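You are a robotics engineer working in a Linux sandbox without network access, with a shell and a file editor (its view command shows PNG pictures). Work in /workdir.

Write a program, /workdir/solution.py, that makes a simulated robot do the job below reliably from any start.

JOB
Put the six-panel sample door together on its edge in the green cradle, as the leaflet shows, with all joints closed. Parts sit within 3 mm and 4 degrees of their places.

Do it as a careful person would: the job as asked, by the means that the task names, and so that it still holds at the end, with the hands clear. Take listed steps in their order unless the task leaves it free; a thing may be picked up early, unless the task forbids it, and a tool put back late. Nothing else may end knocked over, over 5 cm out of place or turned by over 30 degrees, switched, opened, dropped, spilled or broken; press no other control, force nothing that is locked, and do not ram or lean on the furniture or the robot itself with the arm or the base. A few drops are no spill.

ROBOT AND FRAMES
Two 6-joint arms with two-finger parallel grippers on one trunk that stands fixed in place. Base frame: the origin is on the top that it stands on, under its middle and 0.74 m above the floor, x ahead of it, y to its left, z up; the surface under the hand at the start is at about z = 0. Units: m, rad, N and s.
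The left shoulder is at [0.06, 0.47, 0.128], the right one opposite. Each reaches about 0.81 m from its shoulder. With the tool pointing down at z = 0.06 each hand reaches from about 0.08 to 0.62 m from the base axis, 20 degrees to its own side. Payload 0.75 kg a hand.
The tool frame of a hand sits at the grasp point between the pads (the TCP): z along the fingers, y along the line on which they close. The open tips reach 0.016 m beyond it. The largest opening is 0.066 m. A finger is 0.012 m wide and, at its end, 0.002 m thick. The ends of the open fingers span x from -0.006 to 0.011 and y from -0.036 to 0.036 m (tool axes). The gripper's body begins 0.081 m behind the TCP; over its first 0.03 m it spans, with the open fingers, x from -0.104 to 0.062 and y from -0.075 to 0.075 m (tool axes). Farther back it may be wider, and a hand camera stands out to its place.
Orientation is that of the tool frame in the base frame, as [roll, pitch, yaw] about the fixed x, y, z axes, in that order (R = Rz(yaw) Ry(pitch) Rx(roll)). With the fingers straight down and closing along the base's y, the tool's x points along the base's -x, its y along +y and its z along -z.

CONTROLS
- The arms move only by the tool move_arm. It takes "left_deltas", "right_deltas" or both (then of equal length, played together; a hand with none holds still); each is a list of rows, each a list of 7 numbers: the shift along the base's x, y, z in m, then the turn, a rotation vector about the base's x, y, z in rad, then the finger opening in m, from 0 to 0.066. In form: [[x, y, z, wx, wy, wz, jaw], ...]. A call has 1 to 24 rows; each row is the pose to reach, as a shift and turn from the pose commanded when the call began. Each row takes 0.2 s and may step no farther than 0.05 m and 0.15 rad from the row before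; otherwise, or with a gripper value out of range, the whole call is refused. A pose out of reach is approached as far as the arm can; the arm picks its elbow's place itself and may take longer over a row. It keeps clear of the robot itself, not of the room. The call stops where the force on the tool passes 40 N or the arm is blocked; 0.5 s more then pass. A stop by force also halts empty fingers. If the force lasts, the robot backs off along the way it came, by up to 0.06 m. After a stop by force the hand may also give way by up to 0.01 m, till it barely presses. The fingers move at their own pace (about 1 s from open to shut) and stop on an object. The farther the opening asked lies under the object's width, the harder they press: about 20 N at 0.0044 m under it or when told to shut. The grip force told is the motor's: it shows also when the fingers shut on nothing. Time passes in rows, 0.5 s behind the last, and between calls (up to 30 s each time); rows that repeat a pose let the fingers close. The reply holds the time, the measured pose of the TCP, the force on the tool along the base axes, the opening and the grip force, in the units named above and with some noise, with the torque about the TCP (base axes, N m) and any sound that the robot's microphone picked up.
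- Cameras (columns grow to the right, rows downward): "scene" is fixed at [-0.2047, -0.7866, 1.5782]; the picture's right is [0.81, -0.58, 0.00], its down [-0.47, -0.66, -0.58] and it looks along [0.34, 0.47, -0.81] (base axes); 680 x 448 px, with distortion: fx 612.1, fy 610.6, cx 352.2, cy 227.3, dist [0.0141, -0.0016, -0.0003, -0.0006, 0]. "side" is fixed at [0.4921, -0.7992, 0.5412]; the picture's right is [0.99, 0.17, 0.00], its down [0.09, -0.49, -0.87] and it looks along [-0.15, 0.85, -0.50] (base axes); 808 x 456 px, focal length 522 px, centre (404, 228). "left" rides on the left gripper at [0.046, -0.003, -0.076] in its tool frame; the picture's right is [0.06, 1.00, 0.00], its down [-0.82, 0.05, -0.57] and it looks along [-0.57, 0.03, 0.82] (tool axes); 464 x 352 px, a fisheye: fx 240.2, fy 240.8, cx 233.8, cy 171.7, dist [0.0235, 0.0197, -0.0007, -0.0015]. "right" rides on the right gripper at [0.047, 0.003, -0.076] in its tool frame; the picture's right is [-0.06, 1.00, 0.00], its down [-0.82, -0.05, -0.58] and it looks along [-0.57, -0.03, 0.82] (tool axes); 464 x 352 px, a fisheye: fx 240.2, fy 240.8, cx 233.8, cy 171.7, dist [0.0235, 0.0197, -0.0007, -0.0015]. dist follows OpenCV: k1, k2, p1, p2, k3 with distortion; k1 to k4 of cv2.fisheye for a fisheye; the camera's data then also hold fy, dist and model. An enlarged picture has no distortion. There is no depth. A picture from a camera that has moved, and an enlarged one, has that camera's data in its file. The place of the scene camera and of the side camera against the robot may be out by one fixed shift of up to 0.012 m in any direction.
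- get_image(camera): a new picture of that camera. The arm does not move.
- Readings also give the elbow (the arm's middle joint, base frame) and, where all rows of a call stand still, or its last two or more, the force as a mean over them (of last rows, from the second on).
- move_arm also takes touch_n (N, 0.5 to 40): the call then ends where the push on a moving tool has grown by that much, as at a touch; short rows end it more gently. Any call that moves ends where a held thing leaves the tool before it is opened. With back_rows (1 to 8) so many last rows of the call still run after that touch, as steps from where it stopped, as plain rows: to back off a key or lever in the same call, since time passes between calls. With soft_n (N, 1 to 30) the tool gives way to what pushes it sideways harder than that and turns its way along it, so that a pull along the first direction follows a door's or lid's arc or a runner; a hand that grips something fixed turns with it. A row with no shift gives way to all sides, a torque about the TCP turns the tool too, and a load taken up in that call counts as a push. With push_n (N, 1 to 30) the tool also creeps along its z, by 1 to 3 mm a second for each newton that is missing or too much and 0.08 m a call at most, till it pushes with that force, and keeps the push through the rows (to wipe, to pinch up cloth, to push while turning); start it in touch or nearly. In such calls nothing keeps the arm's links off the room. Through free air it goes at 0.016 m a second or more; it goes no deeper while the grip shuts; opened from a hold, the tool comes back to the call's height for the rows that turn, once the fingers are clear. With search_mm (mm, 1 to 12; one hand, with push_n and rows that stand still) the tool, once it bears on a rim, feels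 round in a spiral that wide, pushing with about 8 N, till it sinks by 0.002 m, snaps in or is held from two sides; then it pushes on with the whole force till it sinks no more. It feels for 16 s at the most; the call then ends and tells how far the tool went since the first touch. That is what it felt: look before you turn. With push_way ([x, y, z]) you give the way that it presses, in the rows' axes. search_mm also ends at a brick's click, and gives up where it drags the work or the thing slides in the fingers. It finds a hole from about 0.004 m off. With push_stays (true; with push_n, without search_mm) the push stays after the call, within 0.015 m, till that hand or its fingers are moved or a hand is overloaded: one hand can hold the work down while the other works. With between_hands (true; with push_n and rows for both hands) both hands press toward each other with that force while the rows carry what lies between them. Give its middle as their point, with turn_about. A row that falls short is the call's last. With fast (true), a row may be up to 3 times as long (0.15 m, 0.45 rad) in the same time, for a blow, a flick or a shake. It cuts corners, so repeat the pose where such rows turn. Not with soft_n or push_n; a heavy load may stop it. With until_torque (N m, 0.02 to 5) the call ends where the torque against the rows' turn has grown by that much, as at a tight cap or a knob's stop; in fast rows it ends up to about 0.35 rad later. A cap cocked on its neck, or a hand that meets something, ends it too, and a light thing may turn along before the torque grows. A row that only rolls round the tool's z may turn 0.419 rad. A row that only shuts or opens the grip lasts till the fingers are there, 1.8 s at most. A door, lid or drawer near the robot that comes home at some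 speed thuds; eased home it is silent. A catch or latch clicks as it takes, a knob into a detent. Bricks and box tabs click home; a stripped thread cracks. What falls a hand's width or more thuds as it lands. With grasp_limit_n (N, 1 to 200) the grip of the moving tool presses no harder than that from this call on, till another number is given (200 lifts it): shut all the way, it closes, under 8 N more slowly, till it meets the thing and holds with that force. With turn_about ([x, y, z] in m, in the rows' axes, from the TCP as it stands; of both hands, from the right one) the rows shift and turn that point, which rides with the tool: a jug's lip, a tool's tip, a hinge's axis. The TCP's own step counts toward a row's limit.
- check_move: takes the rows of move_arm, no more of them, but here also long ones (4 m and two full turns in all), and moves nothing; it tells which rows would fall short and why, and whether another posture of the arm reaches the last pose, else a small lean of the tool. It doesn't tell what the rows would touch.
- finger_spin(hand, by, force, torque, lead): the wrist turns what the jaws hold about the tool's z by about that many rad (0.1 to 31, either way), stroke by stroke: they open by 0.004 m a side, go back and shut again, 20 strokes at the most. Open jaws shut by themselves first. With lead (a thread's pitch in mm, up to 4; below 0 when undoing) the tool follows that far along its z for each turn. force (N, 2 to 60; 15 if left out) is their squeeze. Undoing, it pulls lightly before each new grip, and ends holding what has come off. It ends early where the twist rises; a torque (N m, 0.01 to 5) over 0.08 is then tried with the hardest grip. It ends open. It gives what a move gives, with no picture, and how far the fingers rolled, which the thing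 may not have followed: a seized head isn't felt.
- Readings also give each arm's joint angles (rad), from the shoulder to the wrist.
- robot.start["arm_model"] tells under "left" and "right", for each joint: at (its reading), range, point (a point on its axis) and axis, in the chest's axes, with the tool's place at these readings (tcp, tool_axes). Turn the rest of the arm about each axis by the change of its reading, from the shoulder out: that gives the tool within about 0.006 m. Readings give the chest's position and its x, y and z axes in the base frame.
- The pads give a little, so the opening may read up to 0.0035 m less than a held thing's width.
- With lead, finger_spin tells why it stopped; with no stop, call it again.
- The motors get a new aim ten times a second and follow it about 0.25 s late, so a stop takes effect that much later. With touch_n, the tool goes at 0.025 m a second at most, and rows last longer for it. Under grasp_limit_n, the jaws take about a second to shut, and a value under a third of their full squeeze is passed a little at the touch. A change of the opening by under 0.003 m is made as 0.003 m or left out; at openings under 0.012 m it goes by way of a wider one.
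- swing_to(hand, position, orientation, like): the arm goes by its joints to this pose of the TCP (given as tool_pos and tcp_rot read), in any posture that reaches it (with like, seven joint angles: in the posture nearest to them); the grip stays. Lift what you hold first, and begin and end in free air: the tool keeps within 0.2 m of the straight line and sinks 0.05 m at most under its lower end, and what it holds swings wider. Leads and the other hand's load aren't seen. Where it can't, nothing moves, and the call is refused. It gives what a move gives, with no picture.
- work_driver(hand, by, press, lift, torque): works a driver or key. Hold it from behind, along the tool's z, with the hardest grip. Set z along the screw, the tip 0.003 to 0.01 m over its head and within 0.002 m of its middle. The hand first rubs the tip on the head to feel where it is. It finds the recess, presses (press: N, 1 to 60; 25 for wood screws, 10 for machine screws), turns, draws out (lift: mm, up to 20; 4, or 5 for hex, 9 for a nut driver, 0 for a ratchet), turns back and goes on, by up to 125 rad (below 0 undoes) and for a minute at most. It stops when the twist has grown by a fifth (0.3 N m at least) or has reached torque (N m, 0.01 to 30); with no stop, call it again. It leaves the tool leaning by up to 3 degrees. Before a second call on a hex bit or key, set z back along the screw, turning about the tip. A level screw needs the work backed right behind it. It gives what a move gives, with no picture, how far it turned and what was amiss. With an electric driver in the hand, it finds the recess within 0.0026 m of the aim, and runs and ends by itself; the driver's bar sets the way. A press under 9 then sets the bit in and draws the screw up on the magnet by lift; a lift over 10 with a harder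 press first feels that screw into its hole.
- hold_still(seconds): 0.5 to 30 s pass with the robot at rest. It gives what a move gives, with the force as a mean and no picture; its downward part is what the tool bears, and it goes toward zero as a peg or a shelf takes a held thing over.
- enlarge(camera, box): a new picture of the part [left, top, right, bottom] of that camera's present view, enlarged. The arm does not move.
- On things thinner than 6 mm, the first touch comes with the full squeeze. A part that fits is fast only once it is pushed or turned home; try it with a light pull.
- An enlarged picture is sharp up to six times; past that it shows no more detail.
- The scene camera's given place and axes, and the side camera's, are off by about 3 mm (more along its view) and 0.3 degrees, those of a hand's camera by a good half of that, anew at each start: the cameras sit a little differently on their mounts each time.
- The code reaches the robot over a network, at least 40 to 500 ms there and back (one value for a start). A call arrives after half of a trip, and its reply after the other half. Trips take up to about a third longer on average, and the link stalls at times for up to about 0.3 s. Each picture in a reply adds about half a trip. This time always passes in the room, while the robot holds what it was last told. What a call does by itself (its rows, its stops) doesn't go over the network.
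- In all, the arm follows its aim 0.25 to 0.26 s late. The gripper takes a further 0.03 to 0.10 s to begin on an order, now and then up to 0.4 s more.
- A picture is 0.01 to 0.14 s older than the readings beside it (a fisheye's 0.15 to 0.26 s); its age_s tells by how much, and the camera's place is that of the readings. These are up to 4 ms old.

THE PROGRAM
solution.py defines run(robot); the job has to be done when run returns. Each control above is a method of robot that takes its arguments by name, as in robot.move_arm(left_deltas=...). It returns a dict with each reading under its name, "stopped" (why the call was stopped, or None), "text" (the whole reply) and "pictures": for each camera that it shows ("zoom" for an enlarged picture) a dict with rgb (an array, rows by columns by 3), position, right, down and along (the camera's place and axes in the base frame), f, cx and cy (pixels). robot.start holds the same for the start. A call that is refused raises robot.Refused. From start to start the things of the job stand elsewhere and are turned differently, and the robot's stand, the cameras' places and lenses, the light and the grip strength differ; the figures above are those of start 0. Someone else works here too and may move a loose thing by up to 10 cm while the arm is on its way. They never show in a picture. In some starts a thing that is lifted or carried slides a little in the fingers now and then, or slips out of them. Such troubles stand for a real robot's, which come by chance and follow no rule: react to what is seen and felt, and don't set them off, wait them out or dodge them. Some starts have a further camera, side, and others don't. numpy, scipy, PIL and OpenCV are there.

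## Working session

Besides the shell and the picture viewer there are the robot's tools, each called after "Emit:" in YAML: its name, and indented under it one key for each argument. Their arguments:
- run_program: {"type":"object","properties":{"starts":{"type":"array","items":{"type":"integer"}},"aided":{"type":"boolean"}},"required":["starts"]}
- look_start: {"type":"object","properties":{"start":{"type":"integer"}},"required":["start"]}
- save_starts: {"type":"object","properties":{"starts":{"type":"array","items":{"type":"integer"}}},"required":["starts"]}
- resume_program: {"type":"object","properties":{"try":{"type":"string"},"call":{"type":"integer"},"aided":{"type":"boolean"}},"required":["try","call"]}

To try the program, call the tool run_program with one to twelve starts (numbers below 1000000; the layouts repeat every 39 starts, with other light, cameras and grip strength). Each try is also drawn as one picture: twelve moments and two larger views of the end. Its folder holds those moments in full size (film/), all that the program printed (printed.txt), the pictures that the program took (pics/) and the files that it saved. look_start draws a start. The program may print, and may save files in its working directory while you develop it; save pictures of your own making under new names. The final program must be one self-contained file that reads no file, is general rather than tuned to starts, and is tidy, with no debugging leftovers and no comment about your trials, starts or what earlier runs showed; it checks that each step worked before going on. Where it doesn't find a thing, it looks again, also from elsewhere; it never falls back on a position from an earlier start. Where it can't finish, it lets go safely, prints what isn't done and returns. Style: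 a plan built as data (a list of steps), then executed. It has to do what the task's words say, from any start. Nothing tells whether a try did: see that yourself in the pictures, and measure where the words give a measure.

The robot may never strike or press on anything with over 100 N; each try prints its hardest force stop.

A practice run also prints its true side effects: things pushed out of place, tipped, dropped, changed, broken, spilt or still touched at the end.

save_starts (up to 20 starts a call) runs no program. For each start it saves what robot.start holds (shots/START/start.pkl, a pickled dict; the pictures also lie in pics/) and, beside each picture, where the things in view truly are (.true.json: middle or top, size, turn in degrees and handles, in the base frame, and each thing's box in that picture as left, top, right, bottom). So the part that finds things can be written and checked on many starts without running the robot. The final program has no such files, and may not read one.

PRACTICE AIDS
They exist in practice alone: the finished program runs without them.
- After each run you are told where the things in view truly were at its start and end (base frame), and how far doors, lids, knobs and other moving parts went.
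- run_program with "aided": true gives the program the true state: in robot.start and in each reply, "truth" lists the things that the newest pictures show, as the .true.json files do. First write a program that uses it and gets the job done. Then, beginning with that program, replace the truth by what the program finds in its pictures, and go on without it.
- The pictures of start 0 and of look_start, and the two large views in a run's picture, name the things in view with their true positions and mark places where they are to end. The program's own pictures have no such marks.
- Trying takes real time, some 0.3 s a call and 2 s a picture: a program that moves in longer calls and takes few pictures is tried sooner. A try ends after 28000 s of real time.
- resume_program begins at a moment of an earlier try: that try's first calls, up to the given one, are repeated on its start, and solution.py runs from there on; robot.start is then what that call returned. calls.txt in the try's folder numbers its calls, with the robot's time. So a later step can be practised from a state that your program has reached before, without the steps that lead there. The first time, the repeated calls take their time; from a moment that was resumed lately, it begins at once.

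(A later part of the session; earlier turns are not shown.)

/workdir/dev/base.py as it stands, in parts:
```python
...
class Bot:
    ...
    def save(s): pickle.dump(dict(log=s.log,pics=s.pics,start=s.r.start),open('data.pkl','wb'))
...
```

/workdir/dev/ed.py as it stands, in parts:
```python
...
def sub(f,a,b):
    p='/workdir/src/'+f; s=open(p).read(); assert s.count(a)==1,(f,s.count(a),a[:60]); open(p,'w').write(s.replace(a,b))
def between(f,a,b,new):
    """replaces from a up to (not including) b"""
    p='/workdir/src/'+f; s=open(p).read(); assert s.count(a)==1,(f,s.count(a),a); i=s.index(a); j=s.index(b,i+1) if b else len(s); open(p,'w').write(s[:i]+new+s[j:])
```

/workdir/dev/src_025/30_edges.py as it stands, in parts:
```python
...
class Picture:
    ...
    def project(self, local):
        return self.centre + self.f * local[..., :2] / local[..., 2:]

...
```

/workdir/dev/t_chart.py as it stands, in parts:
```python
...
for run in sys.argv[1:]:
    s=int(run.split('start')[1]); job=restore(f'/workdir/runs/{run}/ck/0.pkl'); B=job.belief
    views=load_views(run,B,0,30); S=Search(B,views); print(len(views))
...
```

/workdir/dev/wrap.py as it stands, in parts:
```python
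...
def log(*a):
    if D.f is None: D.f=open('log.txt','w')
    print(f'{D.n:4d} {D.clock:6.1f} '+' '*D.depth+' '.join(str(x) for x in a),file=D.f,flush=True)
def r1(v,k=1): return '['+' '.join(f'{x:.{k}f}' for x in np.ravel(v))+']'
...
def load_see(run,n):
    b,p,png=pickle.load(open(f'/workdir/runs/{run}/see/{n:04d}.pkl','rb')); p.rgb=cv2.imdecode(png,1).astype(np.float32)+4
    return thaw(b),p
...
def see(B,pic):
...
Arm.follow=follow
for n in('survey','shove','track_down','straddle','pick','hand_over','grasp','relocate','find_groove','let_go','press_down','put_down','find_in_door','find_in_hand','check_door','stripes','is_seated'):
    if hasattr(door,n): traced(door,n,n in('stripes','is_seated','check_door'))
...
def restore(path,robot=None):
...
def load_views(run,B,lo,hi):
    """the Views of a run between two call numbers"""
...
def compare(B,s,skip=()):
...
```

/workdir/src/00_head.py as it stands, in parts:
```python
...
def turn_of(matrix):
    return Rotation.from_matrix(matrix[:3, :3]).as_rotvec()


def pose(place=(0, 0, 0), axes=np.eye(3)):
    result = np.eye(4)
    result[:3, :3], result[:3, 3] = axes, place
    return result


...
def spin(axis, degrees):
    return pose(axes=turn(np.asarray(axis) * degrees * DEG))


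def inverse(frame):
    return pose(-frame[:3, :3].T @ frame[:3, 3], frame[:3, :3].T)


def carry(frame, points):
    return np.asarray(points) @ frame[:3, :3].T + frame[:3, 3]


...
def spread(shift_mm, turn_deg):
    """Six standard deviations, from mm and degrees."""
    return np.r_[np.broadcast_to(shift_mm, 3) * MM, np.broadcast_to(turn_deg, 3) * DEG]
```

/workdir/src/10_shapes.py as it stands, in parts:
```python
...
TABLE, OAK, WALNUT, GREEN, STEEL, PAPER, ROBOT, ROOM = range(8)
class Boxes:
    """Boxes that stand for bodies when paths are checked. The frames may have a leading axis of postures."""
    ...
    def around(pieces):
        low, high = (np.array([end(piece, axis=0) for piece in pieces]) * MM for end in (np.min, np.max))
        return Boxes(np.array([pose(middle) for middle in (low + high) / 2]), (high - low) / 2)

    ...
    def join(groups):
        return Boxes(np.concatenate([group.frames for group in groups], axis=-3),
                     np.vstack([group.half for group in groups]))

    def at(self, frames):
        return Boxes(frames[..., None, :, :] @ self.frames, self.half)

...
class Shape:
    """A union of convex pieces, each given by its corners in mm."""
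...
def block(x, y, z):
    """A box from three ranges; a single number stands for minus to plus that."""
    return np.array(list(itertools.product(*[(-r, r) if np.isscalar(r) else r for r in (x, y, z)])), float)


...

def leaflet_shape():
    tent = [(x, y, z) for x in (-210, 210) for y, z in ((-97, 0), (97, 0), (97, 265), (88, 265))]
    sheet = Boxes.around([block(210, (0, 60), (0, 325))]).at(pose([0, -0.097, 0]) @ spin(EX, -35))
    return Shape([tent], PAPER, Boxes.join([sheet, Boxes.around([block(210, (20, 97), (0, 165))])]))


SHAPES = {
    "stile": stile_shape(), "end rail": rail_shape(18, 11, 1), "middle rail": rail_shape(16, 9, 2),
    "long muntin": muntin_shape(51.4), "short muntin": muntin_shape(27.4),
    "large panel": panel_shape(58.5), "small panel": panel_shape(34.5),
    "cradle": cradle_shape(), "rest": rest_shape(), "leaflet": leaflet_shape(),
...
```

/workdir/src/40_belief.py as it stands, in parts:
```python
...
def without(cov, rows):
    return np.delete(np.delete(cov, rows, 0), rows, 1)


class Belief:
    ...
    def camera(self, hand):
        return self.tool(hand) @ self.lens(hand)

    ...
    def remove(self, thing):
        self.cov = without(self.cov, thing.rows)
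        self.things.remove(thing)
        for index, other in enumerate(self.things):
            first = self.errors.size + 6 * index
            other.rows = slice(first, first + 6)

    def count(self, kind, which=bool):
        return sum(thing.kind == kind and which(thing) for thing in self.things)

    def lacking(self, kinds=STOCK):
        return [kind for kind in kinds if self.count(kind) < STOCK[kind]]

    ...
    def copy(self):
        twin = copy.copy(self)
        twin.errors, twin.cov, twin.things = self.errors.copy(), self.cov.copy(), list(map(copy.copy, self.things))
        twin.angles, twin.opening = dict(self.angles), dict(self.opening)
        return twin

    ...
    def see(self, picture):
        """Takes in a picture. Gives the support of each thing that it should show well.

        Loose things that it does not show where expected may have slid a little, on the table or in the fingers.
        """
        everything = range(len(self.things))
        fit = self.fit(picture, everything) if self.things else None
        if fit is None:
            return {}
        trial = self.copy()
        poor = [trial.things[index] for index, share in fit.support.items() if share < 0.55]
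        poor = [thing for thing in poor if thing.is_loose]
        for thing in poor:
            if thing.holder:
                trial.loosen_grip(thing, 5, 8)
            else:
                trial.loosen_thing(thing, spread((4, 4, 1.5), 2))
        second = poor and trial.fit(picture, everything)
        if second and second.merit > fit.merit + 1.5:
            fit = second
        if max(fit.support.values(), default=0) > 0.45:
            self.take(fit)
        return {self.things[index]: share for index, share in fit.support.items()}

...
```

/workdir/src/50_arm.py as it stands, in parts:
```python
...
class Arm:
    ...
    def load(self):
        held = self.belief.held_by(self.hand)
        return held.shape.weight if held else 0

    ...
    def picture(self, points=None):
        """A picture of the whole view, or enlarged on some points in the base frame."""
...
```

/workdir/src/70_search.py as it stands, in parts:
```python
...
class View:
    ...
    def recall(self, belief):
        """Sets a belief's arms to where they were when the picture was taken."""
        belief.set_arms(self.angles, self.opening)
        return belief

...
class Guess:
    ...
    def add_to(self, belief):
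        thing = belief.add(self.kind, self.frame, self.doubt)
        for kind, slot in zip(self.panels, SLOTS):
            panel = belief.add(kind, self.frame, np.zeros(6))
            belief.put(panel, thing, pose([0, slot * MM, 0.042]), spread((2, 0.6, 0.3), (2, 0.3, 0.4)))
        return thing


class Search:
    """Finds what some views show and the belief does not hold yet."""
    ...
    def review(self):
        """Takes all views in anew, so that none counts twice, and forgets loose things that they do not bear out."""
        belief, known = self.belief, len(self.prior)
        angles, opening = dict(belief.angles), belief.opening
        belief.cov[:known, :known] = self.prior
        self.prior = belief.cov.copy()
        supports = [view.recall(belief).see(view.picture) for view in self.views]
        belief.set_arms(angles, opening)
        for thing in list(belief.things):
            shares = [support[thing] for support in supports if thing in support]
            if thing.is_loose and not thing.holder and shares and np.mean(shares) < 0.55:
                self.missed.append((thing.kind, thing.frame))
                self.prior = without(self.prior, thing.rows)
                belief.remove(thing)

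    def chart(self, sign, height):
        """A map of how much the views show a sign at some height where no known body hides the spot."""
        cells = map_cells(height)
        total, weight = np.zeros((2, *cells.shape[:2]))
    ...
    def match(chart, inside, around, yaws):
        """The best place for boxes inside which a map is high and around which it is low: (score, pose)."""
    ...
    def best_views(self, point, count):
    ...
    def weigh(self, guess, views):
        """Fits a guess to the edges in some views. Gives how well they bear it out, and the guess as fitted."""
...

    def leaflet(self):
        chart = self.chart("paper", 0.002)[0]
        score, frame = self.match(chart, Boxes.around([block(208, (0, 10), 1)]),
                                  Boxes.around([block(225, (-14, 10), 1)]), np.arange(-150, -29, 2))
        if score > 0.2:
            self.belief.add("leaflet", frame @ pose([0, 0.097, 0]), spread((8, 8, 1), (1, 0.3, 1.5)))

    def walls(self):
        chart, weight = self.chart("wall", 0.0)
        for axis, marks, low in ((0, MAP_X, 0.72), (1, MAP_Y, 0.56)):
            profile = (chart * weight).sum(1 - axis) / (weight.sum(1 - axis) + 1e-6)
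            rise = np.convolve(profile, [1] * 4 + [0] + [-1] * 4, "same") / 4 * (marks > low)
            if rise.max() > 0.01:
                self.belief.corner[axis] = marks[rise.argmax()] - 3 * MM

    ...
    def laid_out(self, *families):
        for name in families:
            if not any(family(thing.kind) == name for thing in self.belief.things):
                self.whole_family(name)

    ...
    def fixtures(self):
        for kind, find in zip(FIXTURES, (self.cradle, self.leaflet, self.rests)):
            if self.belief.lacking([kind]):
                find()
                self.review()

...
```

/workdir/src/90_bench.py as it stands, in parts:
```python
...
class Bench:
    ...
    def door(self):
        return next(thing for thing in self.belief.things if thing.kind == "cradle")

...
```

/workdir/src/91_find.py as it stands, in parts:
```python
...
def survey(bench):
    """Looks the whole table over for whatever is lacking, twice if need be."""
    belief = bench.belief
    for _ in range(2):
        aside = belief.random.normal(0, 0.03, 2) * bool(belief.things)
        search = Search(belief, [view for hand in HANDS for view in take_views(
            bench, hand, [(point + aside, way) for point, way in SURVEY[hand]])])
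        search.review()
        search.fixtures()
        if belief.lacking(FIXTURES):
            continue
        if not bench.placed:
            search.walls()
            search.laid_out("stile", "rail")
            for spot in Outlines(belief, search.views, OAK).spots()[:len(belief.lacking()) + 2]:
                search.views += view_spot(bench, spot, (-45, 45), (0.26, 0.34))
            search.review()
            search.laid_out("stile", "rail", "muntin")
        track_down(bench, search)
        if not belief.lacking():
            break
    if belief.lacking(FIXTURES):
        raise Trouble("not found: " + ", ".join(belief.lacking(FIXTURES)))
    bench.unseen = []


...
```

View /tmp/m.png

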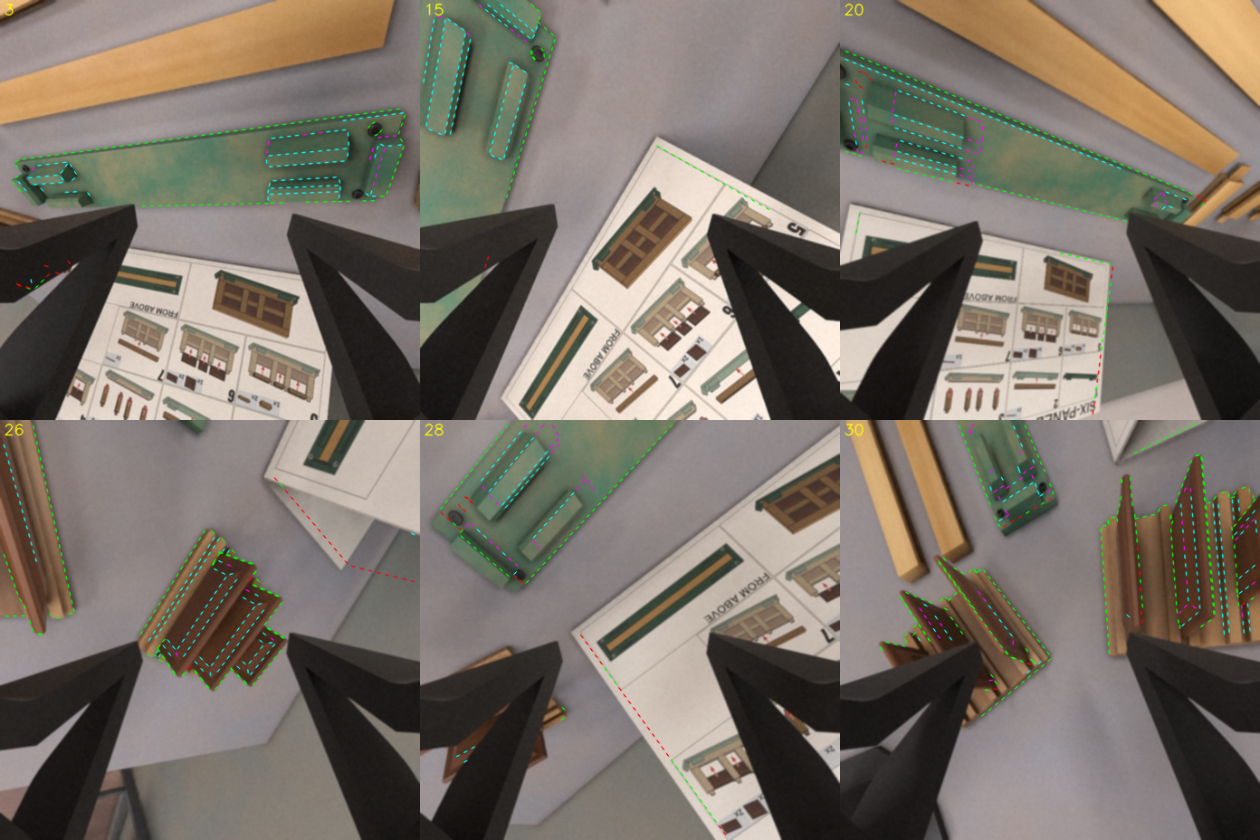

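```bash
cd /workdir; ls shots/32/pics shots/35/pics | tr '\n' ' '; cat > /tmp/a.py <<'E'
import sys; sys.path.insert(0,'/workdir/dev')
from wrap import *
ims=[]
for s in (32,35,39%39,20,17,26):
    st=pickle.load(open(f'/workdir/shots/{s}/start.pkl','rb')); p=st['pictures']['scene']; ims.append(cv2.resize(p['rgb'],(510,336)))
Image.fromarray(np.vstack([np.hstack(ims[k:k+3]) for k in (0,3)])).save('/tmp/m.png')
E
python /tmp/a.py; sed -n 1,200p src/30_edges.py | grep -n "wanted\|PAPER\|def \|class "
```

```text
shots/32/pics: 000_left.json 000_left.png 000_left.true.json 000_right.json 000_right.png 000_right.true.json 000_scene.json 000_scene.png 000_scene.true.json 000_side.json 000_side.png 000_side.true.json  shots/35/pics: 000_left.json 000_left.png 000_left.true.json 000_right.json 000_right.png 000_right.true.json 000_scene.json 000_scene.png 000_scene.true.json 000_side.json 000_side.png 000_side.true.json 13:class Picture:
16:    def __init__(self, hand, data):
22:    def project(self, local):
25:    def rays(self, pixels):
28:    def colours(self, pixels):
34:def camera_frame(data):
39:def lens_pixels(data, local):
50:def cast_scene(bodies, origin, rays):
63:def edge_points(picture, camera, shape, frame, spacing):
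84:class Edges:
87:    def __init__(self, picture, camera, bodies, wanted, spacing=9):
88:        found = [edge_points(picture, camera, *bodies[i], spacing) for i in wanted]
90:        body = np.repeat(wanted, [len(points) for points, _, _ in found])
93:        def beside(chosen, pixels):
116:    def seek(self, reach, most=6):
141:    def matches(self, shift, width):
145:    def support(self, matched):
151:    def score(self, shift, width):
155:def guess_widely(edges, gain, offset, random, count=400, keep=5):
184:def settle(edges, gain, offset, u, widths, use=True):
```

View /tmp/m.png

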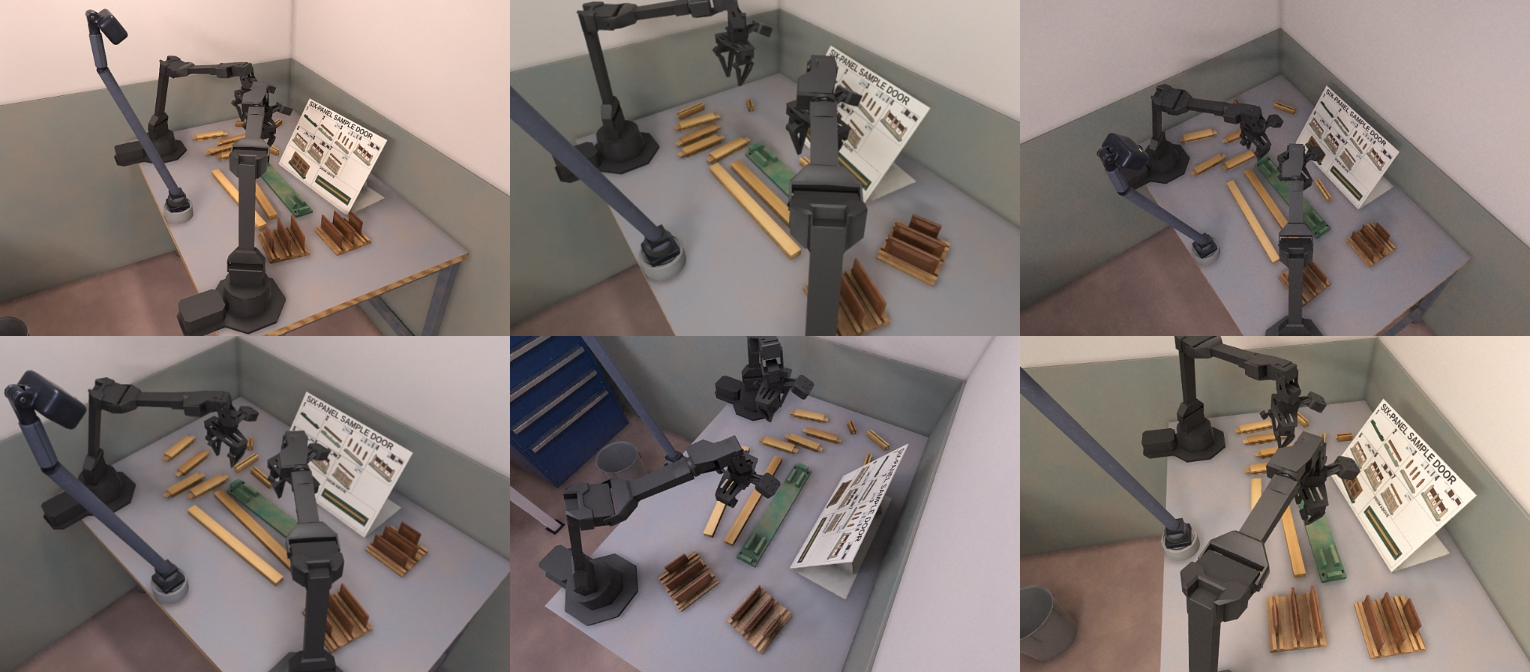

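```bash
cd /workdir; cat > /tmp/a.py <<'E'
import sys; sys.path.insert(0,'/workdir/dev')
from wrap import *
from scipy.optimize import minimize
from scipy.ndimage import map_coordinates
ims=[]
for run in ('031_start39','031_start31','031_start36'):
    B,_=load_see(run,int(sorted(os.listdir(f'/workdir/runs/{run}/see'))[0][:4])); Bf=restore(f'/workdir/runs/{run}/ck/14.pkl').belief
    F0=next(t.frame for t in Bf.things if t.kind=='leaflet'); Bf.things=Bf.things[:1]; Bf.cov=Bf.cov[:54,:54]
    views=load_views(run,Bf,0,50); V=[]
    for v in views:
        b=v.recall(Bf.copy()); b.see(v.picture); cam=b.camera(v.picture.hand); g=np.log(v.picture.rgb).mean(2)
        dark=cv2.dilate((v.picture.rgb.max(2)<70).astype(np.uint8),np.ones((15,15)))
        V.append((v,cam,g,dark))
    base=pose([*F0[:2,3],0])@spin(EZ,np.degrees(np.arctan2(F0[1,0],F0[0,0])))
    def sheet(p):
        x,y,yaw,z,tilt,w,L=p; F=base@pose([x*MM,y*MM,0])@spin(EZ,yaw)@pose([0,-.097,z*MM])@spin(EX,-tilt)
        return F,np.array([[-w,0,0],[w,0,0],[w,0,L],[-w,0,L]])*MM
    def score(p,off):
        F,c=sheet(p); tot=0; t=np.linspace(.02,.98,60)[:,None]
        for a,b,n in zip(c,np.roll(c,-1,0),([0,0,1],[-1,0,0],[0,0,-1],[1,0,0])):
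            for v,cam,g,dark in V:
                T=inverse(cam)@F; P=a+t*(b-a)
                if inverse(T)[1,3]>-.03: continue
                vals=[]
                for o in (off,off/2,-off/2,-off):
                    l=carry(T,P+o*MM*np.array(n)); px=v.picture.project(np.c_[l[:,:2],np.maximum(l[:,2],1e-3)]); vals.append(map_coordinates(g,px.T[::-1],order=1,mode='nearest'))
                ok=(px>3).all(1)&(px<v.picture.size-3).all(1)&(map_coordinates(dark,px.T[::-1],order=0)==0)
                tot+=(np.clip(vals[0]+vals[1]-vals[2]-vals[3],-.3,.6)*ok).sum()
        return -tot
    p=np.array([0,0,0,3,35,213,320.])
    for off in (8,4,2): p=minimize(score,p,args=(off,),method='Nelder-Mead',options=dict(initial_simplex=p+np.vstack([np.zeros(7),np.diag([1,1,.3,1,.3,1,3])*off]),maxfev=500)).x
    print(run,r1(p),flush=True)
    F,c=sheet(p); G=base@pose([p[0]*MM,p[1]*MM,0])@spin(EZ,p[2])
    pickle.dump((F,c,G,[(v.picture,cam,v.n) for v,cam,_,_ in V]),open(f'/tmp/leaf_{run}.pkl','wb'))
E
time python /tmp/a.py
cat > /tmp/b.py <<'E'
import sys; sys.path.insert(0,'/workdir/dev')
from wrap import *
ims=[]; w,back,apex,front=eval(sys.argv[1])
for run in ('031_start39','031_start31'):
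    F,c,G,V=pickle.load(open(f'/tmp/leaf_{run}.pkl','rb'))
    def side(v): e=carry(inverse(G),v[1][:3,3]); l=carry(inverse(v[1]),carry(G,[np.sign(e[0])*.2,0,0])); px=v[0].project(l)/v[0].size; return -(l[2]>0 and px.min()>.05 and px.max()<.95)*abs(e[0])
    for pic,cam,n in sorted(V,key=side)[:3]:
        im=pic.rgb.clip(0,255).astype(np.uint8).copy()
        segs=[(carry(F,a),carry(F,b),(255,0,0)) for a,b in zip(c,np.roll(c,-1,0))]
        for s in (-1,1):
            tri=carry(G,np.array([[s*w,front,0],[s*w,back,0],[s*w,*apex]])*MM); segs+=[(a,b,(0,0,255)) for a,b in zip(tri,np.roll(tri,-1,0))]
        for a,b,col in segs:
            l=carry(inverse(cam),np.linspace(a,b,40)); l=l[l[:,2]>.01]
            for q in pic.project(l): cv2.circle(im,tuple(np.clip(q,-99,9999).astype(int).tolist()),1,col,-1)
        ims.append(cv2.resize(im,(450,450)))
Image.fromarray(np.vstack([np.hstack(ims[k:k+3]) for k in (0,3)])).save('/tmp/m.png')
E
python /tmp/b.py '(200,97,(10,150),-90)'
```

```text
031_start39 [0.9 -1.3 -0.3 7.5 35.8 210.3 321.4]
031_start31 [0.3 0.3 0.1 6.6 30.2 209.8 253.2]
031_start36 [-0.7 -0.4 0.0 6.5 30.3 209.5 330.7]
real	1m2.402s
user	1m1.850s
sys	0m0.211s
Traceback (most recent call last):
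  File "/tmp/b.py", line 7, in <module>
    for pic,cam,n in sorted(V,key=side)[:3]:
                     ~~~~~~^^^^^^^^^^^^
  File "/tmp/b.py", line 6, in side
    def side(v): e=carry(inverse(G),v[1][:3,3]); l=carry(inverse(v[1]),carry(G,[np.sign(e[0])*.2,0,0])); px=v[0].project(l)/v[0].size; return -(l[2]>0 and px.min()>.05 and px.max()<.95)*abs(e[0])
                                                                                                                                              ^^^^^^^^^^^^^^^^^^^^^^^^^^^^^^^^^^^^^^^^^^^
TypeError: The numpy boolean negative, the `-` operator, is not supported, use the `~` operator or the logical_not function instead.
```

View /tmp/m.png

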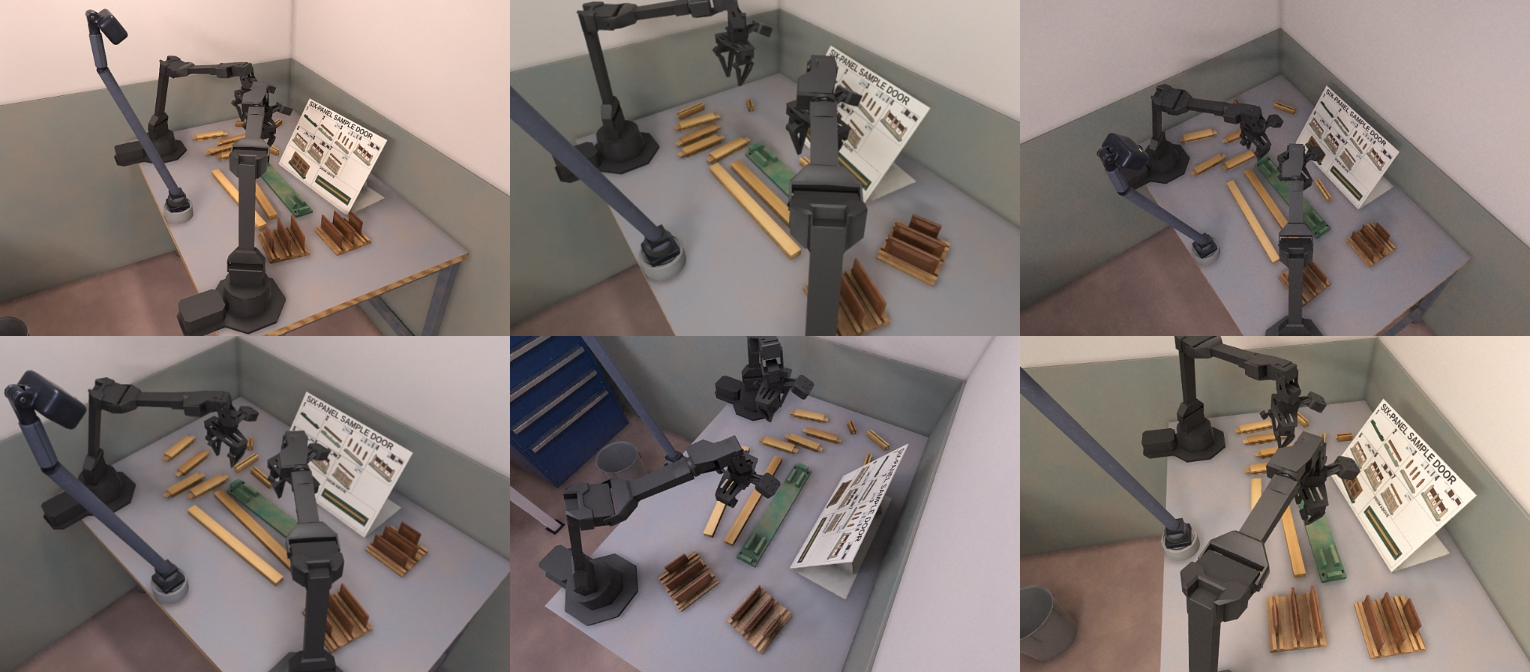

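```bash
cd /workdir; sed -i 's/return -(l\[2\]>0 and px.min()>.05 and px.max()<.95)/return -float(l[2]>0 and px.min()>.05 and px.max()<.95)/; s/for run in (.031_start39.,.031_start31.)/for run in ("031_start39","031_start36")/' /tmp/b.py; python /tmp/b.py '(200,97,(10,150),-90)'
```

```text
(no output)
```

View /tmp/m.png

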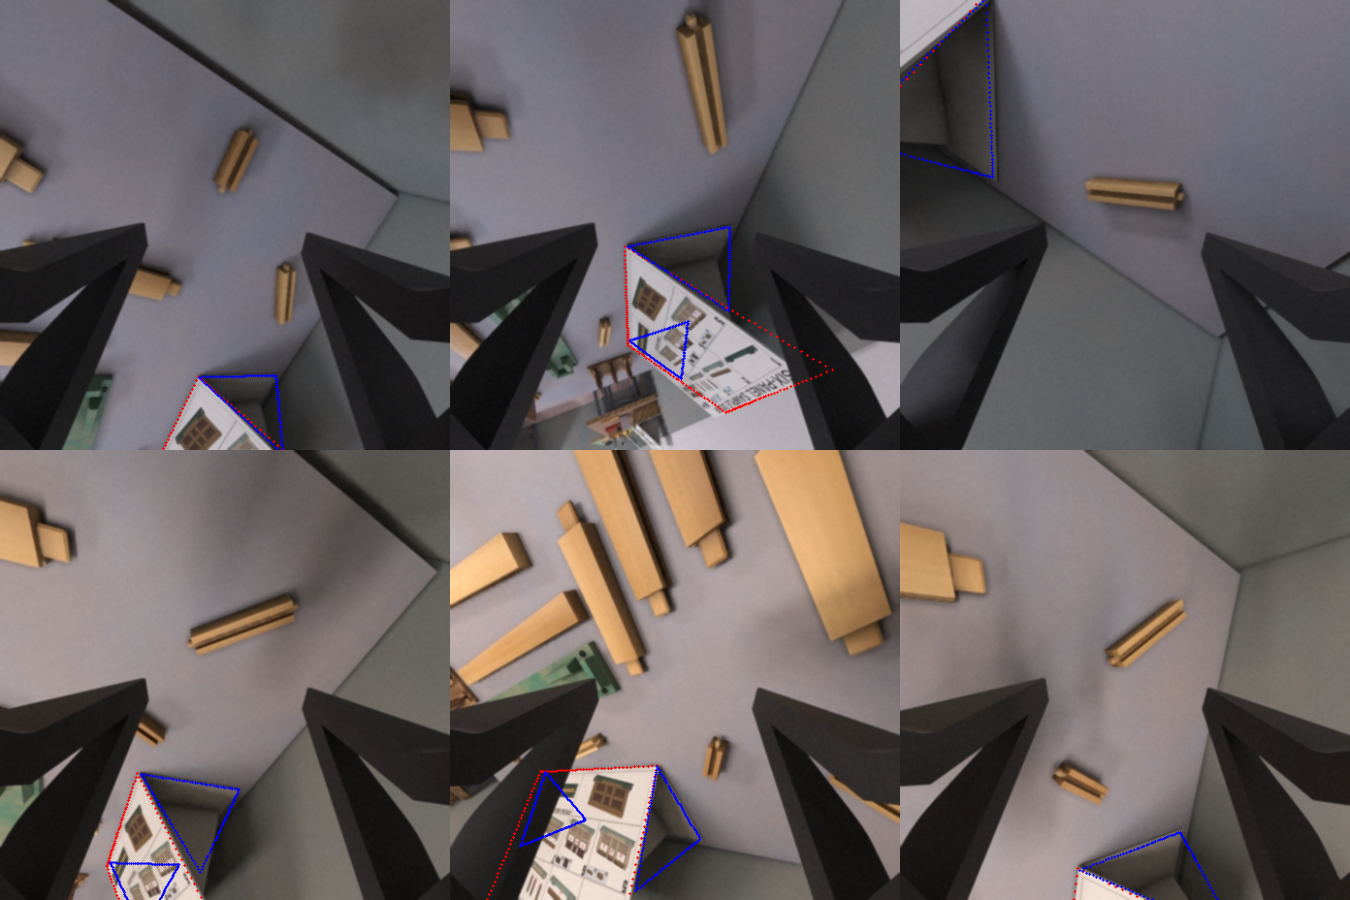

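```bash
cd /workdir; sed -n 48,196p src/30_edges.py
```

```text
def cast_scene(bodies, origin, rays):
    """For each ray the depth, body, material and normal of what it hits, the table or the room if nothing else."""
    depth = np.where(rays[:, 2] < -1e-6, (TABLE_TOP - origin[2]) / np.minimum(rays[:, 2], -1e-6), 9.0)
    beyond = (origin[:2] + np.minimum(depth, 1)[:, None] * rays[:, :2] < TABLE_CORNER).any(1)
    owner, material, normal = np.full(len(rays), -1), np.where(beyond, ROOM, TABLE), np.tile(EZ, (len(rays), 1))
    for index, (shape, frame) in enumerate(bodies):
        far, plane = shape.cast(carry(inverse(frame), origin), rays @ frame[:3, :3])
        hit = far < depth
        depth[hit], owner[hit], material[hit] = far[hit], index, shape.material[plane[hit]]
        normal[hit] = shape.planes[plane[hit], :3] @ frame[:3, :3].T
    return depth, owner, material, normal


def edge_points(picture, camera, shape, frame, spacing):
    """Points (camera axes) along the edges that face the camera, their way in the picture, and their edge."""
    eye = carry(inverse(frame), camera[:3, 3])
    which = np.flatnonzero((shape.sides[..., :3] @ eye + shape.sides[..., 3] > 0).any(1))
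    ends = carry(inverse(camera), np.maximum(carry(frame, shape.edges[which]), [-9, -9, TABLE_TOP]))
    low, high = (3 - picture.centre) / picture.f, (picture.size - 4 - picture.centre) / picture.f
    walls = np.array([[1, 0, -low[0]], [0, 1, -low[1]], [-1, 0, high[0]], [0, -1, high[1]], [0, 0, 1]])
    a, b = np.moveaxis(ends @ walls.T - [0, 0, 0, 0, 0.03], 1, 0)
    cut = a / (a - b + 1e-15)
    t0, t1 = np.where(a < 0, np.where(b > a, cut, 2), 0).max(1), np.where(b < 0, np.where(b < a, cut, -1), 1).min(1)
    keep = t0 < t1
    start, step = ends[keep, 0], ends[keep, 1] - ends[keep, 0]
    first, last = start + t0[keep, None] * step, start + t1[keep, None] * step
    run = picture.project(last) - picture.project(first)
    count = (np.linalg.norm(run, axis=1) / spacing + 0.3).astype(int)
    edge = np.repeat(np.arange(len(count)), count)
    share = ((np.arange(len(edge)) - (np.cumsum(count) - count)[edge] + 0.5) / count[edge])[:, None]
    near, far = (1 - share) / first[edge, 2:], share / last[edge, 2:]
    return (near * first[edge] + far * last[edge]) / (near + far), unit(run)[edge], which[keep][edge]


class Edges:
    """Points on the edges that a camera should see of some bodies, and what it does see near them."""

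    def __init__(self, picture, camera, bodies, wanted, spacing=9):
        found = [edge_points(picture, camera, *bodies[i], spacing) for i in wanted]
        local, along, edge = (np.concatenate(column) for column in zip(*found))
        body = np.repeat(wanted, [len(points) for points, _, _ in found])
        pixel, across, depth = picture.project(local), along @ [[0, 1], [-1, 0]], local[:, 2]

        def beside(chosen, pixels):
            aside = np.vstack([pixel[chosen] - pixels * across[chosen], pixel[chosen] + pixels * across[chosen]])
            hits = cast_scene(bodies, camera[:3, 3], picture.rays(aside) @ camera[:3, :3].T)
            return [np.array(np.split(column, 2)) for column in hits]

        far, owner, material, normal = beside(slice(None), 1.2)
        slack = 0.5 * MM + 5 * depth / picture.f
        mixed = (material[0] != material[1]) & (material != ROOM).all(0)
        crease = ((normal[0] * normal[1]).sum(1) < 0.95) | (np.abs(far[0] - far[1]) > 2 * slack)
        keep = ((far > depth - slack).all(0) & ((owner == body) & (far < depth + slack)).any(0)
                & (material != ROBOT).all(0) & (mixed | crease))
        _, _, outer_material, outer_normal = beside(keep, 4.5)      # an edge close to another is no use
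        alone = ((outer_normal * normal[:, keep]).sum(2) > 0.95).all(0) | mixed[keep]
        keep[keep] = alone & (outer_material == material[:, keep]).all(0)
        self.picture, self.body, self.edge = picture, body[keep], (body * 1000 + edge)[keep]
        self.pixel, self.along, self.across = pixel[keep], along[keep], across[keep]
        self.depth, self.mixed, self.material = depth[keep], mixed[keep], material[:, keep]
        self.all_wood = np.isin(self.material, (OAK, WALNUT)).all(0)
        self.points = carry(camera, local[keep])
        slant = (self.across * local[keep, :2]).sum(1) / self.depth
        gain = np.c_[self.across, -slant] * (picture.f / self.depth)[:, None] @ camera[:3, :3].T
        self.rows = np.c_[gain, np.cross(self.points, gain)]    # pixels across the edge per twist

    def seek(self, reach, most=6):
        """Notes the likeliest steps of colour within reach pixels across each edge point."""
        half = int(reach.max()) + 4
        offsets = np.arange(-half, half + 1)
        line = self.pixel[:, None] + offsets[:, None] * self.across[:, None]
        profile = np.mean([self.picture.colours(line + t * self.along[:, None]) for t in (-3, -1, 1, 3)], axis=0)
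        level = (profile[:, :-6] + profile[:, 6:] + profile[:, 3:-3]) / 3
        step = np.nan_to_num((profile[:, 4:-2] - profile[:, 2:-4]) / level) * 1.6
        expected = COLOURS[self.material[1]] - COLOURS[self.material[0]]
        expected = expected @ COLOUR_METRIC / ((expected @ COLOUR_METRIC * expected).sum(1, keepdims=True) + 1e-9)
        shade = np.abs(step.mean(2))
        tint = np.linalg.norm(step - step.mean(2, keepdims=True), axis=2)
        response = np.where(self.mixed[:, None], (step * expected[:, None]).sum(2) / 0.5,
                            np.maximum(shade - 0.8 * tint, 0.3 * shade) / 0.12)
        before, here, after = response[:, :-2], response[:, 1:-1], response[:, 2:]
        place = offsets[4:-4] + (before - after) / (2 * np.minimum(before - 2 * here + after, -1e-6))
        contrast = np.nan_to_num(np.tanh(np.log(profile[:, 7:-1].mean(2) / profile[:, 1:-7].mean(2))))
        place += contrast * np.where(self.mixed, 0.37 + self.picture.f / 1250, 0.2)[:, None]    # bright sides swell
        strength = np.where((here >= before) & (here > after) & (np.abs(place) < reach[:, None] + 1), here, 0)
        best = np.argsort(-strength * np.exp(-(offsets[4:-4] / reach[:, None]) ** 2), axis=1)[:, :most]
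        strength = np.clip((np.take_along_axis(strength, best, 1) - 0.2) / 0.8, 0, 1)
        self.strength = strength * np.where(self.mixed, 1, 0.4)[:, None]
        self.place = np.where(strength > 0, np.take_along_axis(place, best, 1), 0)
        self.blur = np.hypot(0.7, 0.12 * MM * self.picture.f / self.depth)

    def matches(self, shift, width):
        """How well each noted step agrees with the edges shifted by so many pixels."""
        return self.strength * np.exp(-0.5 * ((self.place - shift[..., None]) / width[:, None]) ** 2)

    def support(self, matched):
        """For each body in good view, the share of its edges that was found. Those within wood may not show."""
        weight = np.where(self.all_wood, np.maximum(matched, 0.2), self.mixed)
        total, found = np.bincount(self.body, weight), np.bincount(self.body, weight * matched)
        return {index: found[index] / total[index] for index in np.flatnonzero(total >= 10)}

    def score(self, shift, width):
        return 0.25 * np.log1p(self.matches(shift, width).sum(-1) / 0.08).sum(-1)


def guess_widely(edges, gain, offset, random, count=400, keep=5):
    """Likely values of u ~ N(0, 1) where the edges shift by offset + gain @ u, from a particle filter."""
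    u, weight = np.zeros((count, gain.shape[1])), np.ones(count)
    cov = np.eye(gain.shape[1])
    merit = edges.strength.max(1) ** 2 / (0.3 + edges.strength.sum(1))
    for _ in range(60):
        doubt = (gain @ cov * gain).sum(1)
        choice = merit * np.log1p(doubt / edges.blur ** 2) * (doubt > 2 * edges.blur ** 2)
        if choice.sum() < 1e-6:
            break
        i = random.choice(len(choice), p=choice / choice.sum())
        merit[i] = 0
        variance = doubt[i] + edges.blur[i] ** 2
        misses = edges.place[i] - (offset[i] + u @ gain[i])[:, None]
        odds = np.c_[edges.strength[i] * np.exp(-0.5 * misses ** 2 / variance) / np.sqrt(variance),
                     np.full(count, 0.1 / max(np.sqrt(variance), 5))].cumsum(1)
        misses = np.c_[misses, random.normal(size=count) * np.sqrt(variance)]
        picked = (odds < random.random((count, 1)) * odds[:, -1:]).sum(1)
        kalman = cov @ gain[i] / variance
        u += misses[np.arange(count), picked][:, None] * kalman
        cov -= np.outer(kalman, kalman) * variance
        weight *= odds[:, -1] / odds[:, -1].mean()
        if weight.sum() ** 2 < 0.3 * count * (weight ** 2).sum():
            u, weight = u[random.choice(count, count, p=weight / weight.sum())], np.ones(count)
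    u = np.unique(u, axis=0)
    scores = edges.score(offset + u @ gain.T, 2 * edges.blur) - 0.5 * (u ** 2).sum(1)
    return u[np.argsort(-scores)[:keep]]


def settle(edges, gain, offset, u, widths, use=True):
    """Refines u on the nearest steps. Also gives the information won and how well each point matched."""
    _, edge = np.unique(edges.edge, return_inverse=True)
    for width in widths:
        match = edges.matches(offset + gain @ u, edges.blur * width)
        share = match / (match.sum(1, keepdims=True) + 0.05)
        matched = share.sum(1)
        aim = (share * edges.place).sum(1) / (matched + 1e-9)
        crowd = np.maximum(1, np.bincount(edge, matched)[edge] / 3)     # points of one edge err together
        weight = use * matched / crowd / (edges.blur * np.sqrt(width)) ** 2
        information = np.eye(len(u)) + gain.T * weight @ gain
        u = np.linalg.solve(information, gain.T @ (weight * (aim - offset)))
    return u, information, matched
```

```bash
cd /workdir; python - <<'E'
import sys; sys.path.insert(0,'/workdir/dev')
from ed import *
between('10_shapes.py','def leaflet_shape():','SHAPES = {','''def leaflet_shape():
    """A sheet that leans back on a triangular stand. Its origin lies under the middle of the sheet's lower edge."""
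    sheet = carry(pose(7 * EZ) @ spin(EX, -35), block(210, (0, 4), (0, 322)))
    stand = [(x, y, z) for x in (-206, 206) for y, z in ((6, 0), (196, 0), (145, 200))]
    boxes = [Boxes.around([block(210, (0, 6), (-8, 322)), block(207, (0, 60), (0, 240))]).at(pose(7 * MM * EZ) @ spin(EX, -35)),
             Boxes.around([block(207, (120, 197), (0, 165))])]
    return Shape([sheet, stand], [PAPER, ROOM], Boxes.join(boxes))


''')
sub('40_belief.py','''        everything = range(len(self.things))
        fit = self.fit(picture, everything) if self.things else None
''','''        wanted = [index for index, thing in enumerate(self.things) if thing.kind != "leaflet"]     # its print misleads
        fit = self.fit(picture, wanted) if wanted else None
''')
sub('40_belief.py','second = poor and trial.fit(picture, everything)','second = poor and trial.fit(picture, wanted)')
sub('70_search.py','''                self.missed.append((thing.kind, thing.frame))
                self.prior = without(self.prior, thing.rows)
                belief.remove(thing)
''','''                self.missed.append((thing.kind, thing.frame))
                self.forget(thing)

    def forget(self, thing):
        self.prior = without(self.prior, thing.rows)
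        self.belief.remove(thing)
''')
between('70_search.py','    def leaflet(self):','    def walls(self):','''    def leaflet(self):
        chart = self.chart("paper", 0.007)[0]
        score, frame = self.match(chart, Boxes.around([block(208, (0, 10), 1)]),
                                  Boxes.around([block(225, (-14, 10), 1)]), np.arange(-150, -29, 2))
        if score > 0.2:
            guess = Guess("leaflet", frame, spread((5, 4, 0.1), (0.1, 0.1, 1.5)))
            self.weigh(guess, self.best_views(frame[:3, 3], 6))[1].add_to(self.belief)

''')
sub('40_belief.py','''    def count(self, kind, which=bool):''','''    def only(self, kind):
        return next(thing for thing in self.things if thing.kind == kind)

    def count(self, kind, which=bool):''')
sub('90_bench.py','''return next(thing for thing in self.belief.things if thing.kind == "cradle")''','''return self.belief.only("cradle")''')
sub('91_find.py','''            search.laid_out("stile", "rail", "muntin")
''','''            search.laid_out("stile", "rail", "muntin")
            search.forget(belief.only("leaflet"))       # with the arms known so much better now
            search.fixtures()
''')
E
cat > dev/t_survey.py <<'E'
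import sys; sys.path.insert(0,'/workdir/dev')
from wrap import *
for run in sys.argv[1:]:
  try:
    s=int(run.split('start')[1]); job=restore(f'/workdir/runs/{run}/ck/0.pkl'); B=job.belief; t0=time.time()
    lines=open(f'/workdir/runs/{run}/log.txt').read().splitlines()
    n2=next(int(l.split()[0]) for l in lines if 'find_groove' in l or 'TROUBLE' in l or 'track_down' in l)
    views=load_views(run,B,0,n2); n1=14 if run>'028' else next((sum(v.n<=int(l.split()[0]) for v in views) for l in lines if 'examine' in l),14); S=Search(B,views[:n1])
    S.fixtures(); L0=B.only('leaflet').frame; S.walls(); S.laid_out('stile','rail')
    a=B.lacking(); S.views+=views[n1:][:12]; S.review(); S.laid_out('stile','rail','muntin'); S.forget(B.only('leaflet')); S.fixtures()
    F=inverse(job.door.frame)@B.only('leaflet').frame
    print(run,n1,len(views),[k for k in a if 'muntin' not in k],B.lacking(),compare(B,s).replace('+0j',''),'L',r1(F[:2,3]*1e3,0),r1(turn_of(F)[2]/DEG),r1((L0-B.only('leaflet').frame)[:2,3]*1e3,0),flush=True)
  except Exception as e: print(run,'ERR',repr(e)[:150],flush=True)
E
R=$(ls runs | grep -E '^(025|031)'); (python dev/t_survey.py $(echo "$R" | awk 'NR%2') > /tmp/o1 &  python dev/t_survey.py $(echo "$R" | awk 'NR%2==0') > /tmp/o2; wait); cat /tmp/o1 /tmp/o2 | sort | cut -c1-230
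```

```text
025_start17 14 18 [] [] n17 gauge 11-3j 0.4 worst [1.2 1.3 0.3 0.5 1.4 1.0] BAD large panel[322 -345][1 0 -4 -1 -2 0] large panel[278 -327][0 1 -1 -1 -4 0] small panel[233 -309][2 1 -4 0 -0 -0] L [-44 139] [-1.9] [4 -1]
025_start19 14 20 [] [] n17 gauge 1+4j 0.5 worst [1.3 1.9 1.2 1.0 1.2 0.9] BAD large panel[295 -361][2 3 -0 2 0 -0] large panel[247 -370][1 2 -1 3 -4 -0] end rail[254 479][1 -3 -0 0 0 -0] long muntin[465 377][-1 -3 0 -0 0 -0] shor
025_start20 14 19 [] [] n17 gauge 7-1j 0.5 worst [1.6 2.0 0.3 0.3 1.2 0.6] BAD large panel[307 -406][1 3 -5 0 -5 1] large panel[261 -394][1 1 -1 -0 -5 -1] small panel[214 -382][2 1 -2 1 -4 1] end rail[387 478][1 -3 -0 0 -0 0] L [2
025_start23 14 53 [] [] n17 gauge 5-2j -0.2 worst [1.4 2.4 0.4 0.8 1.1 0.4] BAD large panel[395 -409][-1 3 -1 0 -1 -0] large panel[301 -348][3 6 -1 -0 0 1] large panel[253 -347][1 1 -3 1 -3 1] end rail[336 442][0 -4 -0 0 0 -0] mid
025_start24 14 18 [] [] n17 gauge 3 -0.1 worst [2.3 2.4 1.9 1.4 1.1 1.0] BAD large panel[294 -332][4 4 -4 -1 1 2] large panel[249 -317][-0 1 0 2 4 0] end rail[292 522][1 -3 0 -0 -0 -0] long muntin[454 428][0 -3 -0 -0 -0 -1] L [1 1
025_start25 14 20 [] [] n17 gauge -3-0j 0.1 worst [1.8 2.3 1.0 1.3 2.3 1.3] BAD large panel[314 -349][2 3 -1 0 1 1] L [1 175] [0.1] [-1 -1]
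025_start26 14 19 [] [] n17 gauge 3-4j -1.2 worst [2.1 1.6 1.6 1.1 1.8 0.9] BAD large panel[322 -290][2 2 -4 0 0 1] large panel[274 -286][1 0 -4 1 -2 0] long muntin[473 541][-1 -3 -0 -0 -0 0] L [15 131] [7.8] [-3 -2]
025_start28 14 20 [] [] n17 gauge -6+3j 0.1 worst [1.1 2.3 1.0 1.0 1.6 0.5] BAD large panel[249 -317][2 -0 -3 0 1 0] L [4 171] [0.0] [-1 -1]
025_start29 14 18 [] [] n17 gauge 2+1j 0.1 worst [2.2 2.1 1.3 1.1 1.1 1.2] BAD large panel[322 -361][3 7 -1 -0 1 -0] end rail[297 451][1 -3 -0 0 0 0] long muntin[613 406][-2 -3 0 -0 -0 -0] L [-106 150] [-1.2] [0 -1]
025_start30 14 20 [] [] n17 gauge -1-3j -0.4 worst [1.2 2.5 1.5 1.6 1.5 0.9] BAD large panel[294 -337][2 6 -1 -0 2 0] large panel[247 -329][1 0 -3 -2 -1 0] long muntin[510 533][-1 -3 0 -0 -0 -0] L [0 176] [0.0] [-2 -7]
025_start4 14 21 [] [] n17 gauge 1-0j -0.5 worst [2.4 2.1 2.5 1.3 2.3 1.0] BAD large panel[347 -338][-1 4 -2 -0 5 -1] L [7 141] [1.9] [-2 -2]
025_start9 14 23 [] [] n17 gauge -6+2j 0.1 worst [2.2 1.8 0.5 1.1 2.0 0.9] BAD large panel[337 -336][2 3 -4 1 2 1] large panel[289 -338][1 2 -2 3 -0 0] small panel[241 -341][1 2 -1 1 -3 -0] end rail[279 441][1 -3 -0 0 0 -0] L [-12
031_start31 14 22 [] [] n17 gauge 1+4j -0.2 worst [1.8 2.2 1.5 0.5 1.8 2.1] BAD short muntin[420 562][-0 -3 -0 0 -0 1] L [-25 174] [-0.2] [-3 -0]
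031_start32 14 21 [] [] n17 gauge -2+2j 0.1 worst [0.9 2.4 1.4 0.5 2.1 0.7] BAD large panel[310 -310][3 1 -5 -0 -2 1] large panel[263 -304][2 2 -3 1 -2 0] long muntin[613 459][-1 -3 0 -0 -0 -0] short muntin[472 542][0 -3 -0 0 -0 0
031_start34 14 21 [] [] n17 gauge 6+1j 0.5 worst [1.9 2.2 1.1 1.2 2.9 1.5] BAD large panel[288 -364][4 2 0 0 -0 0] large panel[242 -353][1 1 -4 -1 -2 0] L [-12 109] [-1.2] [3 2]
031_start35 14 22 [] [] n17 gauge 5+5j 0.1 worst [1.5 2.0 1.9 2.6 3.0 1.2] BAD large panel[320 -340][5 3 -1 -1 3 4] long muntin[335 554][1 -3 -0 0 -0 0] L [-53 142] [-6.9] [0 0]
031_start36 14 22 [] ['small panel'] n16 gauge 4+1j 0.0 worst [2.4 2.0 1.1 0.8 0.7 0.6] BAD large panel[291 -328][3 5 -2 1 -2 0] large panel[243 -328][0 0 -4 1 -4 0] large panel[362 -351][0 2 3 1 1 -1] middle rail[232 366][16 -1 -
031_start37 14 25 [] [] n17 gauge -3+1j -0.5 worst [1.3 2.2 2.1 2.2 2.9 0.9] BAD  L [-0 176] [-0.3] [-4 -5]
031_start38 14 24 ['rest', 'large panel', 'small panel'] ['rest', 'large panel', 'small panel'] n14 gauge 11+2j 0.3 worst [1.4 2.1 1.6 0.9 2.6 2.5] BAD large panel[329 -294][3 8 -0 4 -4 -2] long muntin[487 553][-0 -3 -0 0 -0 0] L 
031_start39 14 21 [] [] n17 gauge 2-2j -1.0 worst [1.8 2.1 1.8 1.8 1.7 0.6] BAD large panel[276 -302][2 1 -3 1 -1 1] short muntin[495 569][-0 -3 0 -0 -0 -0] L [0 175] [-0.0] [-3 -0]
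```

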